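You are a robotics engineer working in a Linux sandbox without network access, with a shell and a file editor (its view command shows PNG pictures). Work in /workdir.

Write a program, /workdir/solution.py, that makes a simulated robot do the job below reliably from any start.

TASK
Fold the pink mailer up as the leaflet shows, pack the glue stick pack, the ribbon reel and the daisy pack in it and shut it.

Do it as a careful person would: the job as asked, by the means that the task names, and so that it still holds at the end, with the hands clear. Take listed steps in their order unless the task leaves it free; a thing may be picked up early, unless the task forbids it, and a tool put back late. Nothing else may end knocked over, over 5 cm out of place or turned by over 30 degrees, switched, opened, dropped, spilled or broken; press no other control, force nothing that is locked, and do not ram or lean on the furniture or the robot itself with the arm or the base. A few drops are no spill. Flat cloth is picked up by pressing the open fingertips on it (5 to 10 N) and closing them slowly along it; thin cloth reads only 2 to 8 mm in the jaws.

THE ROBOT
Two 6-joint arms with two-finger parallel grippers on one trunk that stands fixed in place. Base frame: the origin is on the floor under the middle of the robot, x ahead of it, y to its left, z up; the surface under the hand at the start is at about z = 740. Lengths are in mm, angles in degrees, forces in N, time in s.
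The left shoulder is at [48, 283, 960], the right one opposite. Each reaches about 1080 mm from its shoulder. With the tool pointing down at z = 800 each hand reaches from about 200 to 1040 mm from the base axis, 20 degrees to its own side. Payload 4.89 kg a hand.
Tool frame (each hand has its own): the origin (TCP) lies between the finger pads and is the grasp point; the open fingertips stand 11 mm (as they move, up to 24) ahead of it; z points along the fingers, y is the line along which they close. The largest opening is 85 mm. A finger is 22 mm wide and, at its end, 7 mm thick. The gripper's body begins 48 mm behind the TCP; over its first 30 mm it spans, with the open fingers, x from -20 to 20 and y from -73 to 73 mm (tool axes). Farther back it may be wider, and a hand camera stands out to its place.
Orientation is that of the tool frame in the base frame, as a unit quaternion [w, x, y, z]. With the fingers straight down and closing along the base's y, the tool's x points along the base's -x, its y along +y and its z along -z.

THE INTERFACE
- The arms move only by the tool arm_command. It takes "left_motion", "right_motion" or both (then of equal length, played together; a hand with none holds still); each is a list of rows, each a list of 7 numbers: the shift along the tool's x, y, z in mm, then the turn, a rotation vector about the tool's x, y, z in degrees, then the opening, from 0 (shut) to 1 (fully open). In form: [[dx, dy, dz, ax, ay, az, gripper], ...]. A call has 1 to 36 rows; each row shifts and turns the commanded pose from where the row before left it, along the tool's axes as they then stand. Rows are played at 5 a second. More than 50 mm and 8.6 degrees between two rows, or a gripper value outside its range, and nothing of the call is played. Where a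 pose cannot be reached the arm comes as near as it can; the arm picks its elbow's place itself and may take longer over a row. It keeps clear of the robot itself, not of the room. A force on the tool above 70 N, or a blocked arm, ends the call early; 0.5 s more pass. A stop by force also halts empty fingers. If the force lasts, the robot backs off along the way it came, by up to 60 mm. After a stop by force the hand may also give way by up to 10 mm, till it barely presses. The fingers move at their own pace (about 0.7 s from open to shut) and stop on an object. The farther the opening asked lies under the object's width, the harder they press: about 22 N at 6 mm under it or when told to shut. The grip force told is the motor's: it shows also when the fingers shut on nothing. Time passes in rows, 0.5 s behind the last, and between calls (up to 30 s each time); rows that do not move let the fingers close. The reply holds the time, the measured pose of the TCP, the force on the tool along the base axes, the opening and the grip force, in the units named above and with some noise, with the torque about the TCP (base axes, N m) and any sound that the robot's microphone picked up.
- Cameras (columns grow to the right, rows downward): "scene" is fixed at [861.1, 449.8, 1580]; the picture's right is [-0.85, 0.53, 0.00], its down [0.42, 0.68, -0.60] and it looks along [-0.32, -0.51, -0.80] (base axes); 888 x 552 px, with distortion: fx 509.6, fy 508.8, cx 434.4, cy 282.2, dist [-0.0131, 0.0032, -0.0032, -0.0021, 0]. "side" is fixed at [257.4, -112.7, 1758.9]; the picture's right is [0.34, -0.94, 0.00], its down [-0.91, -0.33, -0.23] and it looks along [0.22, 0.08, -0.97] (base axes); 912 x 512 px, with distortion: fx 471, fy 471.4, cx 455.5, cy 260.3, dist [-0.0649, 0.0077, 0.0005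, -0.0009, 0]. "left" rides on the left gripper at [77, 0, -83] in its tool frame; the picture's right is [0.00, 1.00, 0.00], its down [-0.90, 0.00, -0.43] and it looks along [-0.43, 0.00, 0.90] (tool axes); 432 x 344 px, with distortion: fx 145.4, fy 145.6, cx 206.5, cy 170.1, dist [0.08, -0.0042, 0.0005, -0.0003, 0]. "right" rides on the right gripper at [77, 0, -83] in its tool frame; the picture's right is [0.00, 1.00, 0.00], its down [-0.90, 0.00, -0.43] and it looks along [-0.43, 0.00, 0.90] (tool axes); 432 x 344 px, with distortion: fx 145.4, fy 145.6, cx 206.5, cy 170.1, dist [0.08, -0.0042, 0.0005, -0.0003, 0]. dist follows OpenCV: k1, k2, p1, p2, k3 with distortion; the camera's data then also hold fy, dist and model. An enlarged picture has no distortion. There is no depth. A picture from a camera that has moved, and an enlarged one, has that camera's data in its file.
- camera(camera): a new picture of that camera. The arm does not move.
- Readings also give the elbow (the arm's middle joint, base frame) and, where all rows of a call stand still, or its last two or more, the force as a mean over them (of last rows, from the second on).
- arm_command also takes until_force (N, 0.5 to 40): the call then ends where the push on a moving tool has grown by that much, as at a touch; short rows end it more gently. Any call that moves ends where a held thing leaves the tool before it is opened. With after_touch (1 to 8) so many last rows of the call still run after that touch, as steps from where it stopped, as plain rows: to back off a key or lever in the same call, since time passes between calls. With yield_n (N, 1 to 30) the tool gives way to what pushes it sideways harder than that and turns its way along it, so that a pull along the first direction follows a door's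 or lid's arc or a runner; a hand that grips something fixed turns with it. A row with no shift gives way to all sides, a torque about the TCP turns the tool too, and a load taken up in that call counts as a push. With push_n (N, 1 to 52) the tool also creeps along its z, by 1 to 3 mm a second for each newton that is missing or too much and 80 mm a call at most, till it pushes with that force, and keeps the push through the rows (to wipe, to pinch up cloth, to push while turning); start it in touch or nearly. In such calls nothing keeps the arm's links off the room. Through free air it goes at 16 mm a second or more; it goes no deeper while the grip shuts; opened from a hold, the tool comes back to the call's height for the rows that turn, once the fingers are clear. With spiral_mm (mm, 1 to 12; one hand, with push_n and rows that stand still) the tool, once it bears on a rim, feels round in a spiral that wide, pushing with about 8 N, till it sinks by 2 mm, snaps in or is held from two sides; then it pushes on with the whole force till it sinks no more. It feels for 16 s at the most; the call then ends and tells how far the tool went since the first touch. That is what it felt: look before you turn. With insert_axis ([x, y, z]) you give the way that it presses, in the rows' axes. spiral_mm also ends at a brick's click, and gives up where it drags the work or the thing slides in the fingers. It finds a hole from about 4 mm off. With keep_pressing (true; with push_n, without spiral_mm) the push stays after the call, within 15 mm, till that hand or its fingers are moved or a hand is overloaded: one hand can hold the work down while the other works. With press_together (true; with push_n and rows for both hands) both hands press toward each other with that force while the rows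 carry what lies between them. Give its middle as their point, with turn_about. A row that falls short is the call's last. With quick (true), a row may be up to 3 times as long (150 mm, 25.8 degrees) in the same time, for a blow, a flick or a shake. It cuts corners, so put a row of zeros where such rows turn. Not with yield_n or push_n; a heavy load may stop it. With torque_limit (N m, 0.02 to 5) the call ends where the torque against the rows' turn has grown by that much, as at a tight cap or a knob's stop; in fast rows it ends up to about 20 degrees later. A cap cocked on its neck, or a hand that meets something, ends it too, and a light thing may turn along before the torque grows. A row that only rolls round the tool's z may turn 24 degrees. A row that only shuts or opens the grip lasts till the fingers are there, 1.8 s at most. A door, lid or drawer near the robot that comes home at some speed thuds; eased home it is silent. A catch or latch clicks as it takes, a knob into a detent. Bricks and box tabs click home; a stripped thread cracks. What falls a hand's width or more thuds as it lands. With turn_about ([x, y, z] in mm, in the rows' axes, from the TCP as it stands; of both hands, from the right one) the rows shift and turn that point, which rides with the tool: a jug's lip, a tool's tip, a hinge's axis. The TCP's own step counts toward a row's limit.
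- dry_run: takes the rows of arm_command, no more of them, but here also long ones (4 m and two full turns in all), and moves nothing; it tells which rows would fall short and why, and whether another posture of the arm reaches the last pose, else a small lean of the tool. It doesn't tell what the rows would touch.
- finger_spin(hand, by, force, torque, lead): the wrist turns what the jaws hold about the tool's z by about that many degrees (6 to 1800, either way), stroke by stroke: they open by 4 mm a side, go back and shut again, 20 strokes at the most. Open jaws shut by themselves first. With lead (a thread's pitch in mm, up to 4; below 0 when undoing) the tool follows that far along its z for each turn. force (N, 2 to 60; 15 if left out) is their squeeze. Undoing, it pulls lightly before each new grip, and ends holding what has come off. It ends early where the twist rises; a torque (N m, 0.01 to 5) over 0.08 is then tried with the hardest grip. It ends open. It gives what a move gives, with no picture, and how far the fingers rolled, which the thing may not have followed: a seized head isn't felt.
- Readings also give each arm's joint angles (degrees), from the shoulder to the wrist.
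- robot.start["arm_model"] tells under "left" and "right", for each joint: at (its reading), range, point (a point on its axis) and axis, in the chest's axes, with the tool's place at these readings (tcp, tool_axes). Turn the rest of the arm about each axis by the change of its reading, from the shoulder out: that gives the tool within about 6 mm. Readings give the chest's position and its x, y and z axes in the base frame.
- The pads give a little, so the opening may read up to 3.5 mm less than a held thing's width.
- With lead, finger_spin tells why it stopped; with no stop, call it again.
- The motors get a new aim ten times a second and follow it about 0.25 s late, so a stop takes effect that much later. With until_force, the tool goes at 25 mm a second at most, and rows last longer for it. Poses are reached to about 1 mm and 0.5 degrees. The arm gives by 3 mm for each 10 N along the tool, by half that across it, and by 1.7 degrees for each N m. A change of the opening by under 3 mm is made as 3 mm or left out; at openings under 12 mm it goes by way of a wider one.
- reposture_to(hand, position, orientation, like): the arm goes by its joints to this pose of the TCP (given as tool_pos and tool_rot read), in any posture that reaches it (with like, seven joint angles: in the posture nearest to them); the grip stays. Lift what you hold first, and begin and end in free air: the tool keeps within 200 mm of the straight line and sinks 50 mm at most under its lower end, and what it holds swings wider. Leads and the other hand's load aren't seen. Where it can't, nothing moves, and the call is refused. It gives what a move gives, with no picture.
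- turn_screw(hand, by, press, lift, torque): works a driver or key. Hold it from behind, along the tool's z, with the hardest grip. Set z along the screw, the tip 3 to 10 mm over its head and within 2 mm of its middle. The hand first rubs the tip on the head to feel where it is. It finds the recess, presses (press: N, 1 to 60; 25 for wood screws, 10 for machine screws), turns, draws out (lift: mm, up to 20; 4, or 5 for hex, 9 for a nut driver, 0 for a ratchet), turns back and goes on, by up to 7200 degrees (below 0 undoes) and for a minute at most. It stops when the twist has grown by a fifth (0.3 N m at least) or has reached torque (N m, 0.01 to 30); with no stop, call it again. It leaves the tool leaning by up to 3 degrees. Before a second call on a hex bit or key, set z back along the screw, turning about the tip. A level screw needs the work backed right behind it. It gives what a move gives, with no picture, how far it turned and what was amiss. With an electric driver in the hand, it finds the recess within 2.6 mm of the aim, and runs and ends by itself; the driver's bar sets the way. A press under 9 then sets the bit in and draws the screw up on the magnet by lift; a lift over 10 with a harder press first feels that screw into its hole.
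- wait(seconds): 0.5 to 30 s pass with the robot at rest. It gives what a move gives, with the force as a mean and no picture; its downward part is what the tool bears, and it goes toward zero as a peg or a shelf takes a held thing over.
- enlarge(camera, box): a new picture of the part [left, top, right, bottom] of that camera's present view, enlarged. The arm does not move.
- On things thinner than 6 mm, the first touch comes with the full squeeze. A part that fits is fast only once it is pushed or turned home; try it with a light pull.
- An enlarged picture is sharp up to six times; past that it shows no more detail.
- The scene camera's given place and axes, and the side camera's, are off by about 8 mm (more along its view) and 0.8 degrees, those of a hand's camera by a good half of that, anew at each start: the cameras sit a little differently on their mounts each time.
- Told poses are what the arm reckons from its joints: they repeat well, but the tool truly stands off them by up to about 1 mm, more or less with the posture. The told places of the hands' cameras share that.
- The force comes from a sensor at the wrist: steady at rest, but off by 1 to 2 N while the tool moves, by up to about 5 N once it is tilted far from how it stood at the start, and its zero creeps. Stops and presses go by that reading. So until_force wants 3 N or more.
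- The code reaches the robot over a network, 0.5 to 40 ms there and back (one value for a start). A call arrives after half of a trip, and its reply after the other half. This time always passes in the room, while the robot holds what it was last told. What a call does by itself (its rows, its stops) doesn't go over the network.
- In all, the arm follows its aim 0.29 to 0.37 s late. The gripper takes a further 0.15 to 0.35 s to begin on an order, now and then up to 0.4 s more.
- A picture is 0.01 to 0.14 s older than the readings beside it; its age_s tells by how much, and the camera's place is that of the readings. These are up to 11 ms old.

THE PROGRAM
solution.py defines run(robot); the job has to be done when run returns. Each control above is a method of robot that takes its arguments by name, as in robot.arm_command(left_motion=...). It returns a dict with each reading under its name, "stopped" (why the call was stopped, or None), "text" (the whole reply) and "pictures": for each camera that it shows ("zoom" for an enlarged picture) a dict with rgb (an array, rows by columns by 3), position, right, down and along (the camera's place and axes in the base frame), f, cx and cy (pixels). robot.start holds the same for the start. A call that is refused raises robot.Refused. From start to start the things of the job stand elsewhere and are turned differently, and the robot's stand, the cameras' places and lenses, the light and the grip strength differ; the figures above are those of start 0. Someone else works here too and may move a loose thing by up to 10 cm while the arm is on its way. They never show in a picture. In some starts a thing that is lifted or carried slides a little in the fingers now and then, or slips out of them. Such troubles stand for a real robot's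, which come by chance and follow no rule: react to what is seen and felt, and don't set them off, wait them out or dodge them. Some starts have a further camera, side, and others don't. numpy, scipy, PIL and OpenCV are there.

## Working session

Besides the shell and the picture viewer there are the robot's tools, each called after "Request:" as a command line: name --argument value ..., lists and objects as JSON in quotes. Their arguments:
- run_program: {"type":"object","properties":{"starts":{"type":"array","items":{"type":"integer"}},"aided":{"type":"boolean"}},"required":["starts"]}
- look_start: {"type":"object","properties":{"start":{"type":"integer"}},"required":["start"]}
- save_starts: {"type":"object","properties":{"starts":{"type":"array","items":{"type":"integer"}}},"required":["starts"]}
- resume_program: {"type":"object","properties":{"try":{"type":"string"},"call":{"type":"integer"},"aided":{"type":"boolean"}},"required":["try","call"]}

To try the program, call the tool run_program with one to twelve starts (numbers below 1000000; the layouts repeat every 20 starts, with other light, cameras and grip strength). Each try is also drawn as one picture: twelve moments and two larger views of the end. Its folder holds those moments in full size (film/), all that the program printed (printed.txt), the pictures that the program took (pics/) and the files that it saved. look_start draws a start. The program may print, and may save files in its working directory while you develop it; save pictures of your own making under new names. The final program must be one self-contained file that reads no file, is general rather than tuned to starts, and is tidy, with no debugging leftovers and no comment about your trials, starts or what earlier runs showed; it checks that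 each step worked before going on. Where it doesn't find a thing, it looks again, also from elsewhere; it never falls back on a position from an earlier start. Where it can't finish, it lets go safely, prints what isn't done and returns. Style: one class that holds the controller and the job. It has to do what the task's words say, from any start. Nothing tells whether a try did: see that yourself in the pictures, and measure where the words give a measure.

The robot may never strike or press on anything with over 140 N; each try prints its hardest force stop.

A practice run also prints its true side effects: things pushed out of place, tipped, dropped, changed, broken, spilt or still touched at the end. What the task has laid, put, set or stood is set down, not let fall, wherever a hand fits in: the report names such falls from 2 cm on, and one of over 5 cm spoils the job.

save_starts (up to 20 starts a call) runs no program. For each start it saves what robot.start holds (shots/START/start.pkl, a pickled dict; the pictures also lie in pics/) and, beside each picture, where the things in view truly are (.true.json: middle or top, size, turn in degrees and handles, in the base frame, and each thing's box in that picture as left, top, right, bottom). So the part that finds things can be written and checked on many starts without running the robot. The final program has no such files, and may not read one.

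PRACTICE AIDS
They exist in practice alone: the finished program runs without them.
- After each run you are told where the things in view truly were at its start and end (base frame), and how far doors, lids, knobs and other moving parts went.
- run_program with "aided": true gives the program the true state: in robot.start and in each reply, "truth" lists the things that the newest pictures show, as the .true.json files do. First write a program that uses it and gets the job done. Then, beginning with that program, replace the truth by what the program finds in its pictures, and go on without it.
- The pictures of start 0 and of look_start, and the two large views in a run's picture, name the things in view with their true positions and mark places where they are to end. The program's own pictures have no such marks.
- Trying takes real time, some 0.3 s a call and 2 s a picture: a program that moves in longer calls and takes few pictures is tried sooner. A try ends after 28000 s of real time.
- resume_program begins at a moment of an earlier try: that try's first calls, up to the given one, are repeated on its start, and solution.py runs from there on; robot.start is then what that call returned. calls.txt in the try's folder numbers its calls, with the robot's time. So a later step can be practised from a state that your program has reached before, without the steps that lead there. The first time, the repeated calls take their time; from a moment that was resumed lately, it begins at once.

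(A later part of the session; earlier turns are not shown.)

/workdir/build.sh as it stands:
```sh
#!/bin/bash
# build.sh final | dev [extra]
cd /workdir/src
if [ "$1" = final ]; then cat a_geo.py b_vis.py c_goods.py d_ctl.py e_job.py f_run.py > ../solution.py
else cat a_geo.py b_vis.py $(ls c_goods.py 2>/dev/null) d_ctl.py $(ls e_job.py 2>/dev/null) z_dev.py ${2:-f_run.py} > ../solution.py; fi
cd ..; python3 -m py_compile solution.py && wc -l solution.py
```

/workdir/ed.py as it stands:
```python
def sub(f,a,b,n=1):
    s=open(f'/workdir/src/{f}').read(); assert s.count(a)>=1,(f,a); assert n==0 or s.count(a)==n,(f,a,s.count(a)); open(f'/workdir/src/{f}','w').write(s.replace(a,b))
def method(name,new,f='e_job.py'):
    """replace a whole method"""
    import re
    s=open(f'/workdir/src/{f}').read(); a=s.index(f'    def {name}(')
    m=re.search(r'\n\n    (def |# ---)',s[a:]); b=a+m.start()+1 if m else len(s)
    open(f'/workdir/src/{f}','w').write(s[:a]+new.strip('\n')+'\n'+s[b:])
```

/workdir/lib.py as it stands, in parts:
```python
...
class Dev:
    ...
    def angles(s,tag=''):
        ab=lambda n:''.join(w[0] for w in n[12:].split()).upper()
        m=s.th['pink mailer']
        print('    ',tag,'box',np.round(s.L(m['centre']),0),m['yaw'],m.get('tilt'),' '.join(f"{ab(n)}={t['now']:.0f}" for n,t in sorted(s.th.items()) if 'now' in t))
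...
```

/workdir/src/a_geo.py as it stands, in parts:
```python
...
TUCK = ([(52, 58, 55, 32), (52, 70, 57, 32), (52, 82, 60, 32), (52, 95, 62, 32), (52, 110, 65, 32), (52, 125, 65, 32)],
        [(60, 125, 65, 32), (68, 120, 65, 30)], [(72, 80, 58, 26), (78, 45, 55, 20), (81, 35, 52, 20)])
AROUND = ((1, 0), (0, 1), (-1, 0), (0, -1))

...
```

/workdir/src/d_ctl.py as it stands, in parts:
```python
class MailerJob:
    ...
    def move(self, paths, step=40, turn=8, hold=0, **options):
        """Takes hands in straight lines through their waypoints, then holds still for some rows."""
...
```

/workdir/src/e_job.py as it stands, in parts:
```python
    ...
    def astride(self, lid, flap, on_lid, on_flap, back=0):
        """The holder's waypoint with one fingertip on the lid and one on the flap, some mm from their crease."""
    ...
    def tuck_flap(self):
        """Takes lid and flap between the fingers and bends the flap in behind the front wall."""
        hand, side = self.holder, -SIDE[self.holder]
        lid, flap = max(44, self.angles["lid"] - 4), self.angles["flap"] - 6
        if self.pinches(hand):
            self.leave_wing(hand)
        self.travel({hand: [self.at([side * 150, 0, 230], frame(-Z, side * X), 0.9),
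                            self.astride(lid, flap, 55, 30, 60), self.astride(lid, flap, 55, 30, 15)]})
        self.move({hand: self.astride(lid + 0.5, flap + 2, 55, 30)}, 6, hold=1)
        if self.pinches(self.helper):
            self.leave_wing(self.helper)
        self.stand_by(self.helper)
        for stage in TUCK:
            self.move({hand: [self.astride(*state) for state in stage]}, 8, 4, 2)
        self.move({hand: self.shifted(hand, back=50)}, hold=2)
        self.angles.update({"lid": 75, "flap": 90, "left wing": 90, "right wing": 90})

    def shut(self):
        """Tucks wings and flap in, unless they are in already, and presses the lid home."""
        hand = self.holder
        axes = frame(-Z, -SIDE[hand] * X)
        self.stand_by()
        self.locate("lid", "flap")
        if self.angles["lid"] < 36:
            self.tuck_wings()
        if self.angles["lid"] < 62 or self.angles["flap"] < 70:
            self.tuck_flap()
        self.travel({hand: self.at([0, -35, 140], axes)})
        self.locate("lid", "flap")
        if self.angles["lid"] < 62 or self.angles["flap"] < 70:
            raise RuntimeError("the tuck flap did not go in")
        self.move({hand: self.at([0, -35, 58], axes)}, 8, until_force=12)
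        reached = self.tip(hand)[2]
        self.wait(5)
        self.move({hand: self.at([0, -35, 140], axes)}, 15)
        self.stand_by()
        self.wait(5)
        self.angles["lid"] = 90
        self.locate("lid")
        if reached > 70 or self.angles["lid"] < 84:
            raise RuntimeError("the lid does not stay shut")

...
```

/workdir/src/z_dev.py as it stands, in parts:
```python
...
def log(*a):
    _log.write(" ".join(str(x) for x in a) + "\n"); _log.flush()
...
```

```bash
cd /workdir; awk '/tuck_flap:/{f=1} f' runs/047*/log.txt | cut -c1-150
```

```text
[13] tuck_flap:1211 |l 0,-9,135 w76.7 box -0,6,3,-0d,t1
[14] tuck_flap:1213 |l -0,-15,123 F-1,2,3 w77.2 box -0,5,2,-0d
[15] leave_wing:1183 |r 86,-16,87 w14.9 box -0,3,1,-0d RLW=88
[16] leave_wing:1184 |r 87,-67,108 F1,-0,3 w14.9 box -0,3,1,-0d
[17] leave_wing:1185 |r 170,-89,171 w14.9 box -0,3,1,-0d
[18] stand_by:833 |r 374,-143,238 box -0,3,1,-0d
[19] tuck_flap:1218 |l -1,-23,112 F0,1,3 w77.2 box -1,2,1,-0d L=48 TF=61
[20] tuck_flap:1218 |l -0,-21,108 w75.3 box -1,2,1,-0d TF=72
[21] tuck_flap:1218 |l -0,-18,104 w74.0 box -1,2,1,-0d TF=82
[22] tuck_flap:1218 |l 0,-14,102 w70.5 box -1,4,1,1d TF=89
[23] tuck_flap:1218 |l -0,-10,99 F-0,-2,5 w65.6 box -1,6,1,-0d L=51 TF=98
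[24] tuck_flap:1218 |l -0,-6,99 F-0,-1,4 e2 w58.1 box -1,7,1,-0d TF=111
[25] tuck_flap:1218 |l -0,-9,90 F0,0,3 e2 w57.5 box -1,8,1,-0d L=58
[26] tuck_flap:1218 |l -0,-12,82 F-1,1,5 e3 w58.3 box -1,9,1,-0d L=64 TF=109
[27] tuck_flap:1218 |l -1,-25,82 F-1,2,4 e3 w71.3 box -1,3,1,1d TF=105
[28] tuck_flap:1218 |l -0,-32,79 F-0,2,5 w71.3 box -0,-1,1,1d L=72 TF=102
[29] tuck_flap:1218 |l -0,-35,76 F-0,2,4 w70.7 box -1,-3,1,1d L=75
[30] tuck_flap:1219 |l -0,-36,124 w69.9 box -1,-4,1,1d
[31] shut:1232 |l -0,-36,140 box -1,-4,1,1d
  LOC shut:1233 moved 6.8 pose [591.    1.8 -90.3] agree 702 0.97 {'lid': 79, 'flap': 92}  box -1,2,1,0d 1s
[36] shut:1236 |l 0,-34,61 F-2,-0,6 e4 box -1,2,1,0d L=91 TF=88
[38] shut:1239 |l 0,-35,141 box -1,2,1,0d
[39] stand_by:833 |l -369,-141,238 box -1,2,1,0d
  LOC shut:1243 moved 0.3 pose [591.2   2.  -90.3] agree 853 0.99 {'lid': 86}  box -1,2,1,0d 1s
```

```bash
cd /workdir && python3 mkres.py 046_start202 237 '
global TUCK
TUCK = [[(52, 58, 55, 32), (52, 70, 57, 32), (52, 82, 60, 32), (52, 95, 62, 32), (52, 110, 62, 32)], [(52, 125, 62, 32)], [(54, 137, 60, 32)], [(61, 137, 60, 32)], [(69, 132, 60, 30)], [(72, 100, 60, 28)], [(73, 80, 58, 26), (78, 45, 55, 20), (81, 35, 52, 20)]]
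j.attempt(j.shut, "lid", "flap")'
```

```text
1391 solution.py
```

Request:
resume_program --try "046_start202" --call 237 --aided true

```text
start 202: the program ran to its end; ended at 522 s after 41 calls; force stops 0; side effects: none; picture: runs/048_start202/film.png
truly, at the start (base frame, mm): pink mailer middle [546.0, 34.0, 741.0], turned -175.0 degrees; glue stick pack middle [509.0, 313.0, 748.0], turned 180.0 degrees; pink mailer inside top [546.0, 30.0, 743.0], turned -175.0 degrees; ribbon reel middle [421.0, -427.0, 749.0], turned 80.0 degrees; daisy pack middle [619.0, -376.0, 749.0], turned 85.0 degrees; pink mailer left front ear middle [657.0, 132.0, 741.0], turned to -0.0 degrees (shut 90.0, open 0.0); pink mailer tuck flap middle [570.0, -222.0, 741.0], turned to -0.0 degrees (shut 90.0, open 0.0); pink mailer front wall middle [538.0, 122.0, 741.0], turned to 0.0 degrees (shut 90.0, open 0.0); pink mailer left lid wing middle [672.0, -130.0, 741.0], turned to 0.0 degrees (shut 90.0, open 0.0); pink mailer left outer wall middle [675.0, 46.0, 741.0], turned to -0.0 degrees (shut 90.0, open 0.0); pink mailer lid middle [562.0, -140.0, 741.0], turned to -0.0 degrees (shut 90.0, open 0.0); pink mailer left wall top middle [710.0, 50.0, 741.0], turned to 0.0 degrees (shut 90.0, open 0.0); pink mailer left inner wall middle [744.0, 53.0, 741.0], turned to 0.0 degrees (shut 90.0, open 0.0); pink mailer right front ear middle [419.0, 109.0, 741.0], turned to -0.0 degrees (shut 90.0, open 0.0); pink mailer right lid wing middle [452.0, -150.0, 741.0], turned to 0.0 degrees (shut 90.0, open 0.0); pink mailer left back ear middle [673.0, -41.0, 741.0], turned to 0.0 degrees (shut 90.0, open 0.0)
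truly, at the end (base frame, mm): pink mailer left wall top middle [599.0, 98.0, 805.0], turned to 84.9 degrees (shut 90.0, open 0.0); pink mailer right wall top middle [597.0, -92.0, 805.0], turned to 87.8 degrees (shut 90.0, open 0.0); pink mailer left outer wall middle [599.0, 102.0, 773.0], turned to 89.6 degrees (shut 90.0, open 0.0); pink mailer right outer wall middle [597.0, -96.0, 773.0], turned to 89.6 degrees (shut 90.0, open 0.0); pink mailer left inner wall middle [599.0, 94.0, 774.0], turned to 94.4 degrees (shut 90.0, open 0.0); pink mailer left lid wing middle [600.0, 90.0, 779.0], turned to 89.0 degrees (shut 90.0, open 0.0); pink mailer right inner wall middle [597.0, -88.0, 774.0], turned to 91.5 degrees (shut 90.0, open 0.0); pink mailer right lid wing middle [598.0, -84.0, 779.0], turned to 89.0 degrees (shut 90.0, open 0.0); pink mailer front wall middle [541.0, 4.0, 773.0], turned to 89.3 degrees (shut 90.0, open 0.0)
truly, parts that move: pink mailer left front ear turns from 90 (shut) to 0 (open) degrees: -0 at the start, -0 to -0 on the way, -0 at the end; pink mailer tuck flap turns from 90 (shut) to 0 (open) degrees: -0 at the start, -0 to 122.7 on the way, 88.2 at the end; pink mailer front wall turns from 90 (shut) to 0 (open) degrees: 0 at the start, 0 to 89.5 on the way, 89.3 at the end; pink mailer left lid wing turns from 90 (shut) to 0 (open) degrees: 0 at the start, -4.2 to 94.6 on the way, 89 at the end; pink mailer left outer wall turns from 90 (shut) to 0 (open) degrees: -0 at the start, -0 to 89.6 on the way, 89.6 at the end; pink mailer lid turns from 90 (shut) to 0 (open) degrees: -0 at the start, -24.2 to 91.4 on the way, 91.4 at the end; pink mailer left wall top turns from 90 (shut) to 0 (open) degrees: 0 at the start, 0 to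 84.9 on the way, 84.9 at the end; pink mailer left inner wall turns from 90 (shut) to 0 (open) degrees: 0 at the start, 0 to 94.4 on the way, 94.4 at the end
```

```bash
cd /workdir; awk '/stand_by.*r 37/{f=1} f' runs/048*/log.txt | cut -c1-150
```

```text
[18] stand_by:833 |r 375,-142,237 box -1,2,1,-0d TF=58
     * {'stopped in row 9 (left hand)': 'the held thing left the tool'}
[19] tuck_flap:1218 |l -1,-11,101 F-0,-2,3 w62.4 box -1,7,1,-0d L=51 TF=96
[20] tuck_flap:1218 |l 0,-11,100 F-1,-2,4 w62.9 box -1,8,1,-0d
[21] tuck_flap:1218 |l 0,-5,100 F-1,-1,4 e2 w55.1 box -1,11,1,-0d TF=108
[22] tuck_flap:1218 |l 0,-4,97 F-1,0,4 w47.5 box -1,10,1,-0d L=54 TF=123
[23] tuck_flap:1218 |l -0,-8,89 F-2,-0,4 w47.5 box -1,10,1,-0d L=60
[24] tuck_flap:1218 |l -0,-11,81 F-0,2,5 e2 w47.5 box -1,9,1,-0d L=67 TF=121
[25] tuck_flap:1218 |l 0,-20,77 F-1,1,4 w65.1 box -0,9,1,-0d L=69 TF=104
[26] tuck_flap:1218 |l 0,-34,76 F-0,1,3 w71.3 box -1,1,1,1d L=77 TF=100
[27] tuck_flap:1219 |l 0,-35,124 w70.5 box -1,1,1,-0d
[28] shut:1232 |l -0,-34,139 box -1,1,1,-0d
  LOC shut:1233 moved 2.0 pose [595.4   2.1 -91. ] agree 685 0.94 {'lid': 80, 'flap': 92}  box -1,3,1,-0d 1s
[33] shut:1236 |l 0,-34,61 F-0,0,8 e3 box -1,3,1,-0d L=91 TF=88
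[35] shut:1239 |l -0,-35,140 box -1,3,1,-0d
[36] stand_by:833 |l -366,-152,239 box -1,3,1,-0d
  LOC shut:1243 moved 0.6 pose [595.5   2.4 -90.8] agree 836 0.99 {'lid': 86}  box -1,3,1,-0d 1s
```

```bash
cd /workdir && python3 - <<'E'
exec(open('/workdir/ed.py').read())
s=open('src/a_geo.py').read(); a=s.index('TUCK ='); b=s.index('AROUND ='); open('src/a_geo.py','w').write(s[:a]+s[b:])
sub('e_job.py','''        for stage in TUCK:
            self.move({hand: [self.astride(*state) for state in stage]}, 8, 4, 2)
''','''        bending = [(52, 58, 55, 32), (52, 82, 60, 32), (52, 110, 62, 32), (52, 125, 62, 32), (54, 137, 60, 32)]
        lowering = [(61, 137, 60, 32), (69, 132, 60, 30)]
        easing = [(72, 100, 60, 28), (73, 80, 58, 26), (78, 45, 55, 20), (81, 35, 52, 20)]
        for stage in (bending, lowering, easing):
            self.move({hand: [self.astride(*state) for state in stage]}, 8, 4, 3)
''')
sub('e_job.py','self.angles["lid"] < 84','self.angles["lid"] < 82')
E
./build.sh dev; cat > sm.sh <<'E'
#!/bin/bash
# summary of a batch: sm.sh 049
for d in /workdir/runs/$1*; do echo "== $(basename $d) $(grep END $d/log.txt)"; grep -E "PRINT|left the tool|FAIL|limit|blocked|thud|SIGHT.*False|crack" $d/log.txt | grep -v "The mailer is folded" | cut -c1-${2:-170}; grep -E "LOC" $d/log.txt | awk '{for(i=1;i<=NF;i++) if($i=="agree" && ($(i+2)<0.92 || $(i+1)<250)) print "   low", $(i+2), $(i+1), $2}'; grep -E "LOC shut" $d/log.txt | tail -1 | cut -c1-130; done
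E
chmod +x sm.sh
```

```text
1381 solution.py
```

Request:
run_program --starts '[220,221,223,224,225,226,227,228,230,231,232,233]' --aided true

```text
start 220: the program ran to its end; ended at 541 s after 279 calls; force stops 0; side effects: none; picture: runs/049_start220/film.png
truly, at the start (base frame, mm): pink mailer middle [522.0, 48.0, 741.0], turned -111.0 degrees; glue stick pack middle [681.0, 317.0, 748.0], turned -34.0 degrees; pink mailer inside top [526.0, 47.0, 743.0], turned -111.0 degrees; ribbon reel middle [593.0, -387.0, 749.0], turned 111.0 degrees; daisy pack middle [443.0, -308.0, 749.0], turned 139.0 degrees; pink mailer left wall top middle [582.0, 202.0, 741.0], turned to 0.0 degrees (shut 90.0, open 0.0); pink mailer left outer wall middle [569.0, 169.0, 741.0], turned to -0.0 degrees (shut 90.0, open 0.0); pink mailer left inner wall middle [594.0, 234.0, 741.0], turned to 0.0 degrees (shut 90.0, open 0.0); pink mailer left front ear middle [485.0, 191.0, 741.0], turned to -0.0 degrees (shut 90.0, open 0.0); pink mailer left back ear middle [646.0, 129.0, 741.0], turned to 0.0 degrees (shut 90.0, open 0.0); pink mailer front wall middle [440.0, 80.0, 741.0], turned to 0.0 degrees (shut 90.0, open 0.0); pink mailer back wall middle [604.0, 16.0, 741.0], turned to -0.0 degrees (shut 90.0, open 0.0); pink mailer left lid wing middle [725.0, 88.0, 741.0], turned to 0.0 degrees (shut 90.0, open 0.0); pink mailer right lid wing middle [645.0, -118.0, 741.0], turned to 0.0 degrees (shut 90.0, open 0.0); pink mailer lid middle [685.0, -15.0, 741.0], turned to -0.0 degrees (shut 90.0, open 0.0); pink mailer right back ear middle [559.0, -95.0, 741.0], turned to 0.0 degrees (shut 90.0, open 0.0)
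truly, at the end (base frame, mm): pink mailer right wall top middle [589.0, -98.0, 805.0], turned to 86.9 degrees (shut 90.0, open 0.0); pink mailer left wall top middle [591.0, 92.0, 804.0], turned to 91.5 degrees (shut 90.0, open 0.0); pink mailer right outer wall middle [589.0, -102.0, 773.0], turned to 89.6 degrees (shut 90.0, open 0.0); pink mailer right inner wall middle [589.0, -95.0, 774.0], turned to 92.4 degrees (shut 90.0, open 0.0); pink mailer right lid wing middle [590.0, -91.0, 779.0], turned to 89.0 degrees (shut 90.0, open 0.0); pink mailer left outer wall middle [591.0, 95.0, 773.0], turned to 89.6 degrees (shut 90.0, open 0.0); pink mailer left inner wall middle [591.0, 88.0, 773.0], turned to 87.8 degrees (shut 90.0, open 0.0); pink mailer left lid wing middle [592.0, 84.0, 779.0], turned to 89.0 degrees (shut 90.0, open 0.0); pink mailer lid middle [590.0, -3.0, 802.0], turned to 91.3 degrees (shut 90.0, open 0.0); pink mailer front wall middle [533.0, -3.0, 773.0], turned to 89.3 degrees (shut 90.0, open 0.0); pink mailer tuck flap middle [536.0, -3.0, 772.0], turned to 88.2 degrees (shut 90.0, open 0.0)
truly, parts that move: pink mailer left wall top turns from 90 (shut) to 0 (open) degrees: 0 at the start, 0 to 99.7 on the way, 91.5 at the end; pink mailer left outer wall turns from 90 (shut) to 0 (open) degrees: -0 at the start, -0 to 90.4 on the way, 89.6 at the end; pink mailer left inner wall turns from 90 (shut) to 0 (open) degrees: 0 at the start, 0 to 111 on the way, 87.8 at the end; pink mailer left front ear turns from 90 (shut) to 0 (open) degrees: -0 at the start, -0 to 161.2 on the way, 89.5 at the end; pink mailer left back ear turns from 90 (shut) to 0 (open) degrees: 0 at the start, -53.1 to 163.3 on the way, 89.5 at the end; pink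 mailer front wall turns from 90 (shut) to 0 (open) degrees: 0 at the start, 0 to 90 on the way, 89.3 at the end; pink mailer back wall turns from 90 (shut) to 0 (open) degrees: -0 at the start, -0.2 to 154.4 on the way, 91.1 at the end; pink mailer left lid wing turns from 90 (shut) to 0 (open) degrees: 0 at the start, -4.4 to 93.1 on the way, 89 at the end
The mailer is folded, packed and shut.

start 221: the program ran to its end; ended at 708 s after 398 calls; force stops 0; side effects: none; picture: runs/049_start221/film.png
truly, at the start (base frame, mm): pink mailer middle [524.0, 143.0, 741.0], turned -74.0 degrees; glue stick pack middle [508.0, 498.0, 748.0], turned -107.0 degrees; pink mailer inside top [527.0, 145.0, 743.0], turned -74.0 degrees; ribbon reel middle [530.0, -367.0, 749.0], turned 21.0 degrees; daisy pack middle [440.0, -73.0, 749.0], turned -39.0 degrees; pink mailer right inner wall middle [579.0, -48.0, 741.0], turned to 0.0 degrees (shut 90.0, open 0.0); pink mailer right wall top middle [569.0, -15.0, 741.0], turned to 0.0 degrees (shut 90.0, open 0.0); pink mailer left inner wall middle [468.0, 335.0, 741.0], turned to 0.0 degrees (shut 90.0, open 0.0); pink mailer left back ear middle [574.0, 283.0, 741.0], turned to 0.0 degrees (shut 90.0, open 0.0); pink mailer left wall top middle [478.0, 302.0, 741.0], turned to 0.0 degrees (shut 90.0, open 0.0); pink mailer right front ear middle [474.0, 4.0, 741.0], turned to -0.0 degrees (shut 90.0, open 0.0); pink mailer right outer wall middle [560.0, 19.0, 741.0], turned to -0.0 degrees (shut 90.0, open 0.0); pink mailer left lid wing middle [661.0, 298.0, 741.0], turned to 0.0 degrees (shut 90.0, open 0.0); pink mailer left outer wall middle [488.0, 268.0, 741.0], turned to -0.0 degrees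 (shut 90.0, open 0.0); pink mailer right back ear middle [640.0, 52.0, 741.0], turned to 0.0 degrees (shut 90.0, open 0.0); pink mailer left front ear middle [407.0, 235.0, 741.0], turned to -0.0 degrees (shut 90.0, open 0.0)
truly, at the end (base frame, mm): pink mailer right wall top middle [592.0, -95.0, 805.0], turned to 88.5 degrees (shut 90.0, open 0.0); pink mailer left wall top middle [596.0, 96.0, 805.0], turned to 83.3 degrees (shut 90.0, open 0.0); pink mailer right outer wall middle [592.0, -98.0, 773.0], turned to 89.6 degrees (shut 90.0, open 0.0); pink mailer left outer wall middle [596.0, 99.0, 773.0], turned to 89.6 degrees (shut 90.0, open 0.0); pink mailer right inner wall middle [592.0, -91.0, 774.0], turned to 90.8 degrees (shut 90.0, open 0.0); pink mailer right lid wing middle [593.0, -87.0, 779.0], turned to 89.0 degrees (shut 90.0, open 0.0); pink mailer left inner wall middle [595.0, 92.0, 774.0], turned to 96.0 degrees (shut 90.0, open 0.0)
truly, parts that move: pink mailer right inner wall turns from 90 (shut) to 0 (open) degrees: 0 at the start, 0 to 109.9 on the way, 90.8 at the end; pink mailer right wall top turns from 90 (shut) to 0 (open) degrees: 0 at the start, 0 to 99.2 on the way, 88.5 at the end; pink mailer left inner wall turns from 90 (shut) to 0 (open) degrees: 0 at the start, 0 to 111.1 on the way, 96 at the end; pink mailer left back ear turns from 90 (shut) to 0 (open) degrees: 0 at the start, -56.6 to 158.2 on the way, 89.5 at the end; pink mailer left wall top turns from 90 (shut) to 0 (open) degrees: 0 at the start, 0 to 97.9 on the way, 83.3 at the end; pink mailer right front ear turns from 90 (shut) to 0 (open) degrees: -0 at the start, -0 to 163.3 on the way, 89.5 at the end; pink mailer right outer wall turns from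 90 (shut) to 0 (open) degrees: -0 at the start, -0 to 90.5 on the way, 89.6 at the end; pink mailer left lid wing turns from 90 (shut) to 0 (open) degrees: 0 at the start, 0 to 96.8 on the way, 89 at the end
Trouble: something is in the way of the ribbon reel
Trouble: the glue stick pack slipped from the fingers
Trouble: the glue stick pack slipped from the fingers
Trouble: the ribbon reel slipped from the fingers
The mailer is folded, packed and shut.

start 223: the program ran to its end; ended at 578 s after 299 calls; force stops 0; side effects: none; picture: runs/049_start223/film.png
truly, at the start (base frame, mm): pink mailer middle [549.0, -126.0, 741.0], turned -79.0 degrees; glue stick pack middle [639.0, 212.0, 748.0], turned -39.0 degrees; pink mailer inside top [553.0, -125.0, 743.0], turned -79.0 degrees; ribbon reel middle [763.0, -290.0, 749.0], turned 58.0 degrees; daisy pack middle [600.0, -428.0, 749.0], turned -52.0 degrees; pink mailer left back ear middle [610.0, 9.0, 741.0], turned to 0.0 degrees (shut 90.0, open 0.0); pink mailer left lid wing middle [698.0, 17.0, 741.0], turned to 0.0 degrees (shut 90.0, open 0.0); pink mailer left wall top middle [516.0, 35.0, 741.0], turned to 0.0 degrees (shut 90.0, open 0.0); pink mailer left inner wall middle [509.0, 69.0, 741.0], turned to 0.0 degrees (shut 90.0, open 0.0); pink mailer left outer wall middle [523.0, 1.0, 741.0], turned to -0.0 degrees (shut 90.0, open 0.0); pink mailer lid middle [720.0, -92.0, 741.0], turned to -0.0 degrees (shut 90.0, open 0.0); pink mailer back wall middle [635.0, -109.0, 741.0], turned to -0.0 degrees (shut 90.0, open 0.0); pink mailer tuck flap middle [801.0, -75.0, 741.0], turned to -0.0 degrees (shut 90.0, open 0.0); pink mailer right inner wall middle [589.0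, -321.0, 741.0], turned to 0.0 degrees (shut 90.0, open 0.0); pink mailer left front ear middle [440.0, -26.0, 741.0], turned to -0.0 degrees (shut 90.0, open 0.0); pink mailer right wall top middle [582.0, -288.0, 741.0], turned to 0.0 degrees (shut 90.0, open 0.0)
truly, at the end (base frame, mm): pink mailer right wall top middle [595.0, -97.0, 805.0], turned to 87.5 degrees (shut 90.0, open 0.0); pink mailer left wall top middle [592.0, 94.0, 805.0], turned to 88.0 degrees (shut 90.0, open 0.0); pink mailer right outer wall middle [595.0, -100.0, 773.0], turned to 89.6 degrees (shut 90.0, open 0.0); pink mailer left outer wall middle [592.0, 97.0, 773.0], turned to 89.6 degrees (shut 90.0, open 0.0); pink mailer right inner wall middle [595.0, -93.0, 774.0], turned to 91.9 degrees (shut 90.0, open 0.0); pink mailer right lid wing middle [596.0, -89.0, 779.0], turned to 89.0 degrees (shut 90.0, open 0.0); pink mailer left inner wall middle [592.0, 90.0, 774.0], turned to 91.3 degrees (shut 90.0, open 0.0); pink mailer front wall middle [537.0, -2.0, 773.0], turned to 89.3 degrees (shut 90.0, open 0.0); pink mailer lid middle [594.0, -1.0, 802.0], turned to 91.4 degrees (shut 90.0, open 0.0)
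truly, parts that move: pink mailer left back ear turns from 90 (shut) to 0 (open) degrees: 0 at the start, -55.2 to 154.8 on the way, 89.5 at the end; pink mailer left lid wing turns from 90 (shut) to 0 (open) degrees: 0 at the start, 0 to 97.5 on the way, 89 at the end; pink mailer left wall top turns from 90 (shut) to 0 (open) degrees: 0 at the start, 0 to 98.1 on the way, 88 at the end; pink mailer left inner wall turns from 90 (shut) to 0 (open) degrees: 0 at the start, 0 to 106.2 on the way, 91.3 at the end; pink mailer left outer wall turns from 90 (shut) to 0 (open) degrees: -0 at the start, -0 to 90.5 on the way, 89.6 at the end; pink mailer lid turns from 90 (shut) to 0 (open) degrees: -0 at the start, -50.4 to 91.4 on the way, 91.4 at the end; pink mailer back wall turns from 90 (shut) to 0 (open) degrees: -0 at the start, -0.2 to 155.1 on the way, 91 at the end; pink mailer tuck flap turns from 90 (shut) to 0 (open) degrees: -0 at the start, -2 to 110.8 on the way, 88.2 at the end
The mailer is folded, packed and shut.

start 224: the program ran to its end; ended at 580 s after 292 calls; force stops 0; side effects: none; picture: runs/049_start224/film.png
truly, at the start (base frame, mm): pink mailer middle [707.0, -147.0, 741.0], turned -10.0 degrees; glue stick pack middle [600.0, 288.0, 748.0], turned 42.0 degrees; pink mailer inside top [708.0, -143.0, 743.0], turned -10.0 degrees; ribbon reel middle [669.0, -322.0, 749.0], turned 20.0 degrees; daisy pack middle [562.0, -275.0, 749.0], turned 92.0 degrees; pink mailer front wall middle [692.0, -233.0, 741.0], turned to 0.0 degrees (shut 90.0, open 0.0); pink mailer left front ear middle [574.0, -212.0, 741.0], turned to -0.0 degrees (shut 90.0, open 0.0); pink mailer right front ear middle [811.0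, -252.0, 741.0], turned to -0.0 degrees (shut 90.0, open 0.0); pink mailer left lid wing middle [628.0, 44.0, 741.0], turned to 0.0 degrees (shut 90.0, open 0.0); pink mailer left outer wall middle [579.0, -125.0, 741.0], turned to -0.0 degrees (shut 90.0, open 0.0); pink mailer left back ear middle [603.0, -41.0, 741.0], turned to 0.0 degrees (shut 90.0, open 0.0); pink mailer left wall top middle [545.0, -119.0, 741.0], turned to 0.0 degrees (shut 90.0, open 0.0); pink mailer left inner wall middle [511.0, -113.0, 741.0], turned to 0.0 degrees (shut 90.0, open 0.0); pink mailer lid middle [736.0, 25.0, 741.0], turned to -0.0 degrees (shut 90.0, open 0.0); pink mailer right outer wall middle [835.0, -169.0, 741.0], turned to -0.0 degrees (shut 90.0, open 0.0); pink mailer tuck flap middle [750.0, 107.0, 741.0], turned to -0.0 degrees (shut 90.0, open 0.0)
truly, at the end (base frame, mm): pink mailer right wall top middle [596.0, -97.0, 805.0], turned to 86.4 degrees (shut 90.0, open 0.0); pink mailer left wall top middle [596.0, 93.0, 805.0], turned to 87.7 degrees (shut 90.0, open 0.0); pink mailer right outer wall middle [596.0, -101.0, 773.0], turned to 89.6 degrees (shut 90.0, open 0.0); pink mailer left outer wall middle [596.0, 96.0, 773.0], turned to 89.6 degrees (shut 90.0, open 0.0); pink mailer right inner wall middle [596.0, -94.0, 774.0], turned to 92.9 degrees (shut 90.0, open 0.0); pink mailer right lid wing middle [597.0, -90.0, 779.0], turned to 89.0 degrees (shut 90.0, open 0.0); pink mailer left inner wall middle [596.0, 89.0, 774.0], turned to 91.6 degrees (shut 90.0, open 0.0); pink mailer left lid wing middle [597.0, 85.0, 779.0], turned to 89.0 degrees (shut 90.0, open 0.0)
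truly, parts that move: pink mailer front wall turns from 90 (shut) to 0 (open) degrees: 0 at the start, 0 to 90.4 on the way, 89.3 at the end; pink mailer left front ear turns from 90 (shut) to 0 (open) degrees: -0 at the start, -0 to 166 on the way, 89.5 at the end; pink mailer right front ear turns from 90 (shut) to 0 (open) degrees: -0 at the start, -0 to 160.1 on the way, 89.5 at the end; pink mailer left lid wing turns from 90 (shut) to 0 (open) degrees: 0 at the start, -0.1 to 96.2 on the way, 89 at the end; pink mailer left outer wall turns from 90 (shut) to 0 (open) degrees: -0 at the start, -0.8 to 90.5 on the way, 89.6 at the end; pink mailer left back ear turns from 90 (shut) to 0 (open) degrees: 0 at the start, -55 to 158.1 on the way, 89.5 at the end; pink mailer left wall top turns from 90 (shut) to 0 (open) degrees: 0 at the start, 0 to 97.9 on the way, 87.7 at the end; pink mailer left inner wall turns from 90 (shut) to 0 (open) degrees: 0 at the start, 0 to 109.7 on the way, 91.6 at the end
The mailer is folded, packed and shut.

start 225: the program ran to its end; ended at 533 s after 279 calls; force stops 0; side effects: none; picture: runs/049_start225/film.png
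truly, at the start (base frame, mm): pink mailer middle [525.0, -74.0, 741.0], turned -25.0 degrees; glue stick pack middle [471.0, 274.0, 748.0], turned 81.0 degrees; pink mailer inside top [527.0, -70.0, 743.0], turned -25.0 degrees; ribbon reel middle [449.0, -244.0, 749.0], turned -103.0 degrees; daisy pack middle [652.0, -322.0, 749.0], turned -125.0 degrees; pink mailer lid middle [598.0, 85.0, 741.0], turned to -0.0 degrees (shut 90.0, open 0.0); pink mailer tuck flap middle [633.0, 160.0, 741.0], turned to -0.0 degrees (shut 90.0, open 0.0); pink mailer left lid wing middle [498.0, 131.0, 741.0], turned to 0.0 degrees (shut 90.0, open 0.0); pink mailer back wall middle [562.0, 6.0, 741.0], turned to -0.0 degrees (shut 90.0, open 0.0); pink mailer right lid wing middle [698.0, 39.0, 741.0], turned to 0.0 degrees (shut 90.0, open 0.0); pink mailer left back ear middle [452.0, 55.0, 741.0], turned to 0.0 degrees (shut 90.0, open 0.0); pink mailer right back ear middle [670.0, -45.0, 741.0], turned to 0.0 degrees (shut 90.0, open 0.0); pink mailer right front ear middle [598.0, -203.0, 741.0], turned to -0.0 degrees (shut 90.0, open 0.0); pink mailer front wall middle [488.0, -153.0, 741.0], turned to 0.0 degrees (shut 90.0, open 0.0); pink mailer left outer wall middle [407.0, -19.0, 741.0], turned to -0.0 degrees (shut 90.0, open 0.0); pink mailer right outer wall middle [643.0, -128.0, 741.0], turned to -0.0 degrees (shut 90.0, open 0.0)
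truly, at the end (base frame, mm): pink mailer right wall top middle [596.0, -95.0, 805.0], turned to 87.3 degrees (shut 90.0, open 0.0); pink mailer left wall top middle [600.0, 95.0, 805.0], turned to 85.5 degrees (shut 90.0, open 0.0); pink mailer right outer wall middle [596.0, -99.0, 773.0], turned to 89.6 degrees (shut 90.0, open 0.0); pink mailer left outer wall middle [600.0, 98.0, 773.0], turned to 89.6 degrees (shut 90.0, open 0.0); pink mailer right inner wall middle [596.0, -92.0, 774.0], turned to 92.1 degrees (shut 90.0, open 0.0); pink mailer right lid wing middle [598.0, -88.0, 779.0], turned to 89.0 degrees (shut 90.0, open 0.0); pink mailer left inner wall middle [600.0, 91.0, 774.0], turned to 93.9 degrees (shut 90.0, open 0.0)
truly, parts that move: pink mailer lid turns from 90 (shut) to 0 (open) degrees: -0 at the start, -50.5 to 91.5 on the way, 91.5 at the end; pink mailer tuck flap turns from 90 (shut) to 0 (open) degrees: -0 at the start, -2 to 121.4 on the way, 88.1 at the end; pink mailer left lid wing turns from 90 (shut) to 0 (open) degrees: 0 at the start, 0 to 95.6 on the way, 89 at the end; pink mailer back wall turns from 90 (shut) to 0 (open) degrees: -0 at the start, -0.2 to 155 on the way, 90.9 at the end; pink mailer right lid wing turns from 90 (shut) to 0 (open) degrees: 0 at the start, -4 to 95.7 on the way, 89 at the end; pink mailer left back ear turns from 90 (shut) to 0 (open) degrees: 0 at the start, -54.9 to 159.1 on the way, 89.5 at the end; pink mailer right back ear turns from 90 (shut) to 0 (open) degrees: 0 at the start, -54.9 to 158.4 on the way, 89.5 at the end; pink mailer right front ear turns from 90 (shut) to 0 (open) degrees: -0 at the start, -0 to 163.8 on the way, 89.5 at the end
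The mailer is folded, packed and shut.

start 226: the program ran to its end; ended at 328 s after 165 calls; force stops 0; side effects: none; picture: runs/049_start226/film.png
truly, at the start (base frame, mm): pink mailer middle [710.0, 9.0, 741.0], turned -154.0 degrees; glue stick pack middle [769.0, 208.0, 748.0], turned 13.0 degrees; pink mailer inside top [711.0, 6.0, 743.0], turned -154.0 degrees; ribbon reel middle [660.0, -504.0, 749.0], turned 114.0 degrees; daisy pack middle [709.0, -311.0, 749.0], turned 2.0 degrees; pink mailer front wall middle [671.0, 88.0, 741.0], turned to 0.0 degrees (shut 90.0, open 0.0); pink mailer right lid wing middle [688.0, -196.0, 741.0], turned to 0.0 degrees (shut 90.0, open 0.0); pink mailer right front ear middle [564.0, 34.0, 741.0], turned to -0.0 degrees (shut 90.0, open 0.0); pink mailer left front ear middle [779.0, 140.0, 741.0], turned to -0.0 degrees (shut 90.0, open 0.0); pink mailer right back ear middle [640.0, -121.0, 741.0], turned to 0.0 degrees (shut 90.0, open 0.0); pink mailer tuck flap middle [823.0, -221.0, 741.0], turned to -0.0 degrees (shut 90.0, open 0.0); pink mailer right outer wall middle [593.0, -48.0, 741.0], turned to -0.0 degrees (shut 90.0, open 0.0); pink mailer left outer wall middle [826.0, 67.0, 741.0], turned to -0.0 degrees (shut 90.0, open 0.0); pink mailer lid middle [787.0, -147.0, 741.0], turned to -0.0 degrees (shut 90.0, open 0.0); pink mailer right wall top middle [562.0, -63.0, 741.0], turned to -0.0 degrees (shut 90.0, open 0.0); pink mailer left wall top middle [858.0, 82.0, 741.0], turned to 0.0 degrees (shut 90.0, open 0.0)
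truly, at the end (base frame, mm): pink mailer middle [618.0, 64.0, 742.0], turned 177.0 degrees; glue stick pack middle [816.0, 309.0, 748.0], turned 14.0 degrees; pink mailer inside top [618.0, 60.0, 743.0], turned 177.0 degrees; ribbon reel middle [660.0, -504.0, 749.0], turned 114.0 degrees; daisy pack middle [710.0, -336.0, 749.0], turned 3.0 degrees; pink mailer right front ear middle [503.0, 147.0, 765.0], turned to -0.0 degrees (shut 90.0, open 0.0); pink mailer front wall middle [623.0, 140.0, 766.0], turned to 51.0 degrees (shut 90.0, open 0.0); pink mailer right lid wing middle [504.0, 11.0, 860.0], turned to 0.0 degrees (shut 90.0, open 0.0); pink mailer right inner wall middle [419.0, 76.0, 741.0], turned to -0.0 degrees (shut 90.0, open 0.0); pink mailer right wall top middle [454.0, 74.0, 741.0], turned to -0.0 degrees (shut 90.0, open 0.0); pink mailer right outer wall middle [488.0, 72.0, 741.0], turned to -0.1 degrees (shut 90.0, open 0.0); pink mailer tuck flap middle [614.0, 1.0, 942.0], turned to -1.3 degrees (shut 90.0, open 0.0); pink mailer lid middle [614.0, 4.0, 859.0], turned to 0.0 degrees (shut 90.0, open 0.0); pink mailer right back ear middle [498.0, 1.0, 771.0], turned to -30.6 degrees (shut 90.0, open 0.0); pink mailer left front ear middle [742.0, 132.0, 765.0], turned to -0.0 degrees (shut 90.0, open 0.0)
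truly, parts that move: pink mailer front wall turns from 90 (shut) to 0 (open) degrees: 0 at the start, 0 to 90.2 on the way, 51 at the end; pink mailer right lid wing turns from 90 (shut) to 0 (open) degrees: 0 at the start, 0 to 0 on the way, 0 at the end; pink mailer right front ear turns from 90 (shut) to 0 (open) degrees: -0 at the start, -0 to -0 on the way, -0 at the end; pink mailer left front ear turns from 90 (shut) to 0 (open) degrees: -0 at the start, -0 to -0 on the way, -0 at the end; pink mailer right back ear turns from 90 (shut) to 0 (open) degrees: 0 at the start, -55.8 to 0 on the way, -30.6 at the end; pink mailer tuck flap turns from 90 (shut) to 0 (open) degrees: -0 at the start, -2.1 to 1.7 on the way, -1.3 at the end; pink mailer right outer wall turns from 90 (shut) to 0 (open) degrees: -0 at the start, -0.2 to 0.2 on the way, -0.1 at the end; pink mailer left outer wall turns from 90 (shut) to 0 (open) degrees: -0 at the start, -0 to 1.7 on the way, 0.3 at the end
Trouble: the mailer does not look as it should
Trouble: the mailer does not look as it should
Trouble: the mailer does not look as it should
Stopped: three attempts failed. Not done: the back wall, the first side wall, the second side wall, the walls' tops, the tuck flap, packing the glue stick pack, packing the ribbon reel, packing the daisy pack, shutting the lid.

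start 227: the program ran to its end; ended at 514 s after 273 calls; force stops 0; side effects: none; picture: runs/049_start227/film.png
truly, at the start (base frame, mm): pink mailer middle [736.0, -194.0, 741.0], turned -6.0 degrees; glue stick pack middle [640.0, 143.0, 748.0], turned 139.0 degrees; pink mailer inside top [737.0, -190.0, 743.0], turned -6.0 degrees; ribbon reel middle [617.0, -401.0, 749.0], turned -20.0 degrees; daisy pack middle [757.0, -413.0, 749.0], turned -13.0 degrees; pink mailer left lid wing middle [646.0, -8.0, 741.0], turned to 0.0 degrees (shut 90.0, open 0.0); pink mailer tuck flap middle [765.0, 61.0, 741.0], turned to -0.0 degrees (shut 90.0, open 0.0); pink mailer lid middle [756.0, -21.0, 741.0], turned to -0.0 degrees (shut 90.0, open 0.0); pink mailer left back ear middle [627.0, -95.0, 741.0], turned to 0.0 degrees (shut 90.0, open 0.0); pink mailer back wall middle [746.0, -107.0, 741.0], turned to -0.0 degrees (shut 90.0, open 0.0); pink mailer left outer wall middle [607.0, -180.0, 741.0], turned to -0.0 degrees (shut 90.0, open 0.0); pink mailer left wall top middle [572.0, -176.0, 741.0], turned to -0.0 degrees (shut 90.0, open 0.0); pink mailer right lid wing middle [865.0, -33.0, 741.0], turned to 0.0 degrees (shut 90.0, open 0.0); pink mailer left inner wall middle [538.0, -172.0, 741.0], turned to 0.0 degrees (shut 90.0, open 0.0); pink mailer right back ear middle [865.0, -121.0, 741.0], turned to 0.0 degrees (shut 90.0, open 0.0); pink mailer left front ear middle [607.0, -267.0, 741.0], turned to -0.0 degrees (shut 90.0, open 0.0)
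truly, at the end (base frame, mm): pink mailer right wall top middle [596.0, -98.0, 805.0], turned to 85.5 degrees (shut 90.0, open 0.0); pink mailer left wall top middle [599.0, 92.0, 805.0], turned to 87.0 degrees (shut 90.0, open 0.0); pink mailer right outer wall middle [596.0, -102.0, 773.0], turned to 89.6 degrees (shut 90.0, open 0.0); pink mailer right inner wall middle [596.0, -95.0, 774.0], turned to 93.9 degrees (shut 90.0, open 0.0); pink mailer right lid wing middle [597.0, -91.0, 779.0], turned to 89.0 degrees (shut 90.0, open 0.0); pink mailer left outer wall middle [599.0, 95.0, 773.0], turned to 89.6 degrees (shut 90.0, open 0.0); pink mailer left inner wall middle [599.0, 88.0, 774.0], turned to 92.4 degrees (shut 90.0, open 0.0); pink mailer left lid wing middle [599.0, 84.0, 779.0], turned to 89.0 degrees (shut 90.0, open 0.0); pink mailer front wall middle [540.0, -2.0, 773.0], turned to 89.2 degrees (shut 90.0, open 0.0)
truly, parts that move: pink mailer left lid wing turns from 90 (shut) to 0 (open) degrees: 0 at the start, 0 to 96 on the way, 89 at the end; pink mailer tuck flap turns from 90 (shut) to 0 (open) degrees: -0 at the start, -2.4 to 128.5 on the way, 88.4 at the end; pink mailer lid turns from 90 (shut) to 0 (open) degrees: -0 at the start, -50.1 to 91.2 on the way, 91.2 at the end; pink mailer left back ear turns from 90 (shut) to 0 (open) degrees: 0 at the start, -57.5 to 156.8 on the way, 89.5 at the end; pink mailer back wall turns from 90 (shut) to 0 (open) degrees: -0 at the start, -0.2 to 155.7 on the way, 91.2 at the end; pink mailer left outer wall turns from 90 (shut) to 0 (open) degrees: -0 at the start, -0.1 to 90.5 on the way, 89.6 at the end; pink mailer left wall top turns from 90 (shut) to 0 (open) degrees: -0 at the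 start, -0 to 98.4 on the way, 87 at the end; pink mailer right lid wing turns from 90 (shut) to 0 (open) degrees: 0 at the start, -6 to 95.3 on the way, 89 at the end
The mailer is folded, packed and shut.

start 228: the program ran to its end; ended at 567 s after 292 calls; force stops 0; side effects: none; picture: runs/049_start228/film.png
truly, at the start (base frame, mm): pink mailer middle [597.0, -47.0, 741.0], turned -141.0 degrees; glue stick pack middle [543.0, 299.0, 748.0], turned 88.0 degrees; pink mailer inside top [600.0, -50.0, 743.0], turned -141.0 degrees; ribbon reel middle [532.0, -287.0, 749.0], turned 69.0 degrees; daisy pack middle [610.0, -389.0, 749.0], turned 150.0 degrees; pink mailer left front ear middle [636.0, 96.0, 741.0], turned to -0.0 degrees (shut 90.0, open 0.0); pink mailer front wall middle [542.0, 22.0, 741.0], turned to 0.0 degrees (shut 90.0, open 0.0); pink mailer left outer wall middle [698.0, 35.0, 741.0], turned to -0.0 degrees (shut 90.0, open 0.0); pink mailer left wall top middle [725.0, 57.0, 741.0], turned to 0.0 degrees (shut 90.0, open 0.0); pink mailer left inner wall middle [752.0, 79.0, 741.0], turned to 0.0 degrees (shut 90.0, open 0.0); pink mailer right lid wing middle [622.0, -252.0, 741.0], turned to 0.0 degrees (shut 90.0, open 0.0); pink mailer tuck flap middle [759.0, -246.0, 741.0], turned to -0.0 degrees (shut 90.0, open 0.0); pink mailer right front ear middle [450.0, -55.0, 741.0], turned to -0.0 degrees (shut 90.0, open 0.0); pink mailer lid middle [707.0, -182.0, 741.0], turned to -0.0 degrees (shut 90.0, open 0.0); pink mailer left back ear middle [745.0, -38.0, 741.0], turned to 0.0 degrees (shut 90.0, open 0.0); pink mailer right back ear middle [559.0, -189.0, 741.0], turned to 0.0 degrees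 (shut 90.0, open 0.0)
truly, at the end (base frame, mm): pink mailer left wall top middle [596.0, 98.0, 804.0], turned to 91.6 degrees (shut 90.0, open 0.0); pink mailer right wall top middle [599.0, -92.0, 805.0], turned to 84.8 degrees (shut 90.0, open 0.0); pink mailer left outer wall middle [596.0, 102.0, 773.0], turned to 89.6 degrees (shut 90.0, open 0.0); pink mailer left inner wall middle [597.0, 94.0, 773.0], turned to 87.7 degrees (shut 90.0, open 0.0); pink mailer left lid wing middle [598.0, 90.0, 779.0], turned to 89.0 degrees (shut 90.0, open 0.0); pink mailer right outer wall middle [599.0, -96.0, 773.0], turned to 89.6 degrees (shut 90.0, open 0.0); pink mailer right inner wall middle [599.0, -88.0, 774.0], turned to 94.5 degrees (shut 90.0, open 0.0); pink mailer right lid wing middle [600.0, -84.0, 779.0], turned to 89.0 degrees (shut 90.0, open 0.0); pink mailer front wall middle [541.0, 2.0, 773.0], turned to 89.4 degrees (shut 90.0, open 0.0)
truly, parts that move: pink mailer left front ear turns from 90 (shut) to 0 (open) degrees: -0 at the start, -0 to 165.9 on the way, 89.5 at the end; pink mailer front wall turns from 90 (shut) to 0 (open) degrees: 0 at the start, 0 to 89.9 on the way, 89.4 at the end; pink mailer left outer wall turns from 90 (shut) to 0 (open) degrees: -0 at the start, -0 to 90.4 on the way, 89.6 at the end; pink mailer left wall top turns from 90 (shut) to 0 (open) degrees: 0 at the start, 0 to 99.5 on the way, 91.6 at the end; pink mailer left inner wall turns from 90 (shut) to 0 (open) degrees: 0 at the start, 0 to 110.9 on the way, 87.7 at the end; pink mailer right lid wing turns from 90 (shut) to 0 (open) degrees: 0 at the start, 0 to 97.7 on the way, 89 at the end; pink mailer tuck flap turns from 90 (shut) to 0 (open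) degrees: -0 at the start, -1.8 to 120.6 on the way, 88.2 at the end; pink mailer right front ear turns from 90 (shut) to 0 (open) degrees: -0 at the start, -0 to 163.8 on the way, 89.5 at the end
The mailer is folded, packed and shut.

start 230: the program ran to its end; ended at 530 s after 281 calls; force stops 0; side effects: none; picture: runs/049_start230/film.png
truly, at the start (base frame, mm): pink mailer middle [532.0, 94.0, 741.0], turned -79.0 degrees; glue stick pack middle [620.0, 480.0, 748.0], turned 128.0 degrees; pink mailer inside top [536.0, 95.0, 743.0], turned -79.0 degrees; ribbon reel middle [684.0, -134.0, 749.0], turned -86.0 degrees; daisy pack middle [701.0, -304.0, 749.0], turned 23.0 degrees; pink mailer left inner wall middle [494.0, 290.0, 741.0], turned to 0.0 degrees (shut 90.0, open 0.0); pink mailer left wall top middle [501.0, 256.0, 741.0], turned to 0.0 degrees (shut 90.0, open 0.0); pink mailer right inner wall middle [571.0, -101.0, 741.0], turned to 0.0 degrees (shut 90.0, open 0.0); pink mailer left back ear middle [594.0, 228.0, 741.0], turned to 0.0 degrees (shut 90.0, open 0.0); pink mailer right wall top middle [564.0, -68.0, 741.0], turned to 0.0 degrees (shut 90.0, open 0.0); pink mailer left outer wall middle [507.0, 222.0, 741.0], turned to -0.0 degrees (shut 90.0, open 0.0); pink mailer right outer wall middle [557.0, -33.0, 741.0], turned to -0.0 degrees (shut 90.0, open 0.0); pink mailer right front ear middle [470.0, -40.0, 741.0], turned to -0.0 degrees (shut 90.0, open 0.0); pink mailer left lid wing middle [683.0, 236.0, 741.0], turned to 0.0 degrees (shut 90.0, open 0.0); pink mailer right back ear middle [640.0, -7.0, 741.0], turned to 0.0 degrees (shut 90.0, open 0.0); pink mailer left front ear middle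 [424.0, 195.0, 741.0], turned to -0.0 degrees (shut 90.0, open 0.0)
truly, at the end (base frame, mm): pink mailer middle [594.0, 7.0, 741.0], turned -89.0 degrees; pink mailer left wall top middle [593.0, 102.0, 805.0], turned to 82.5 degrees (shut 90.0, open 0.0); pink mailer right wall top middle [595.0, -89.0, 805.0], turned to 89.2 degrees (shut 90.0, open 0.0); pink mailer left outer wall middle [593.0, 105.0, 773.0], turned to 89.6 degrees (shut 90.0, open 0.0); pink mailer left inner wall middle [593.0, 98.0, 774.0], turned to 96.8 degrees (shut 90.0, open 0.0); pink mailer left lid wing middle [594.0, 94.0, 779.0], turned to 89.0 degrees (shut 90.0, open 0.0); pink mailer right outer wall middle [595.0, -92.0, 773.0], turned to 89.6 degrees (shut 90.0, open 0.0); pink mailer right inner wall middle [595.0, -85.0, 774.0], turned to 90.2 degrees (shut 90.0, open 0.0); pink mailer right lid wing middle [596.0, -81.0, 779.0], turned to 89.0 degrees (shut 90.0, open 0.0); pink mailer front wall middle [537.0, 6.0, 773.0], turned to 89.3 degrees (shut 90.0, open 0.0); pink mailer lid middle [595.0, 7.0, 802.0], turned to 91.5 degrees (shut 90.0, open 0.0); pink mailer tuck flap middle [540.0, 6.0, 772.0], turned to 88.1 degrees (shut 90.0, open 0.0)
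truly, parts that move: pink mailer left inner wall turns from 90 (shut) to 0 (open) degrees: 0 at the start, 0 to 105.4 on the way, 96.8 at the end; pink mailer left wall top turns from 90 (shut) to 0 (open) degrees: 0 at the start, 0 to 98.1 on the way, 82.5 at the end; pink mailer right inner wall turns from 90 (shut) to 0 (open) degrees: 0 at the start, 0 to 106.7 on the way, 90.2 at the end; pink mailer left back ear turns from 90 (shut) to 0 (open) degrees: 0 at the start, -56 to 154.8 on the way, 89.5 at the end; pink mailer right wall top turns from 90 (shut) to 0 (open) degrees: 0 at the start, 0 to 99.6 on the way, 89.2 at the end; pink mailer left outer wall turns from 90 (shut) to 0 (open) degrees: -0 at the start, -0 to 90.4 on the way, 89.6 at the end; pink mailer right outer wall turns from 90 (shut) to 0 (open) degrees: -0 at the start, -0.1 to 90.4 on the way, 89.6 at the end; pink mailer right front ear turns from 90 (shut) to 0 (open) degrees: -0 at the start, -0 to 162.1 on the way, 89.5 at the end
The mailer is folded, packed and shut.

start 231: the program ran to its end; ended at 634 s after 368 calls; force stops 0; side effects: none; picture: runs/049_start231/film.png
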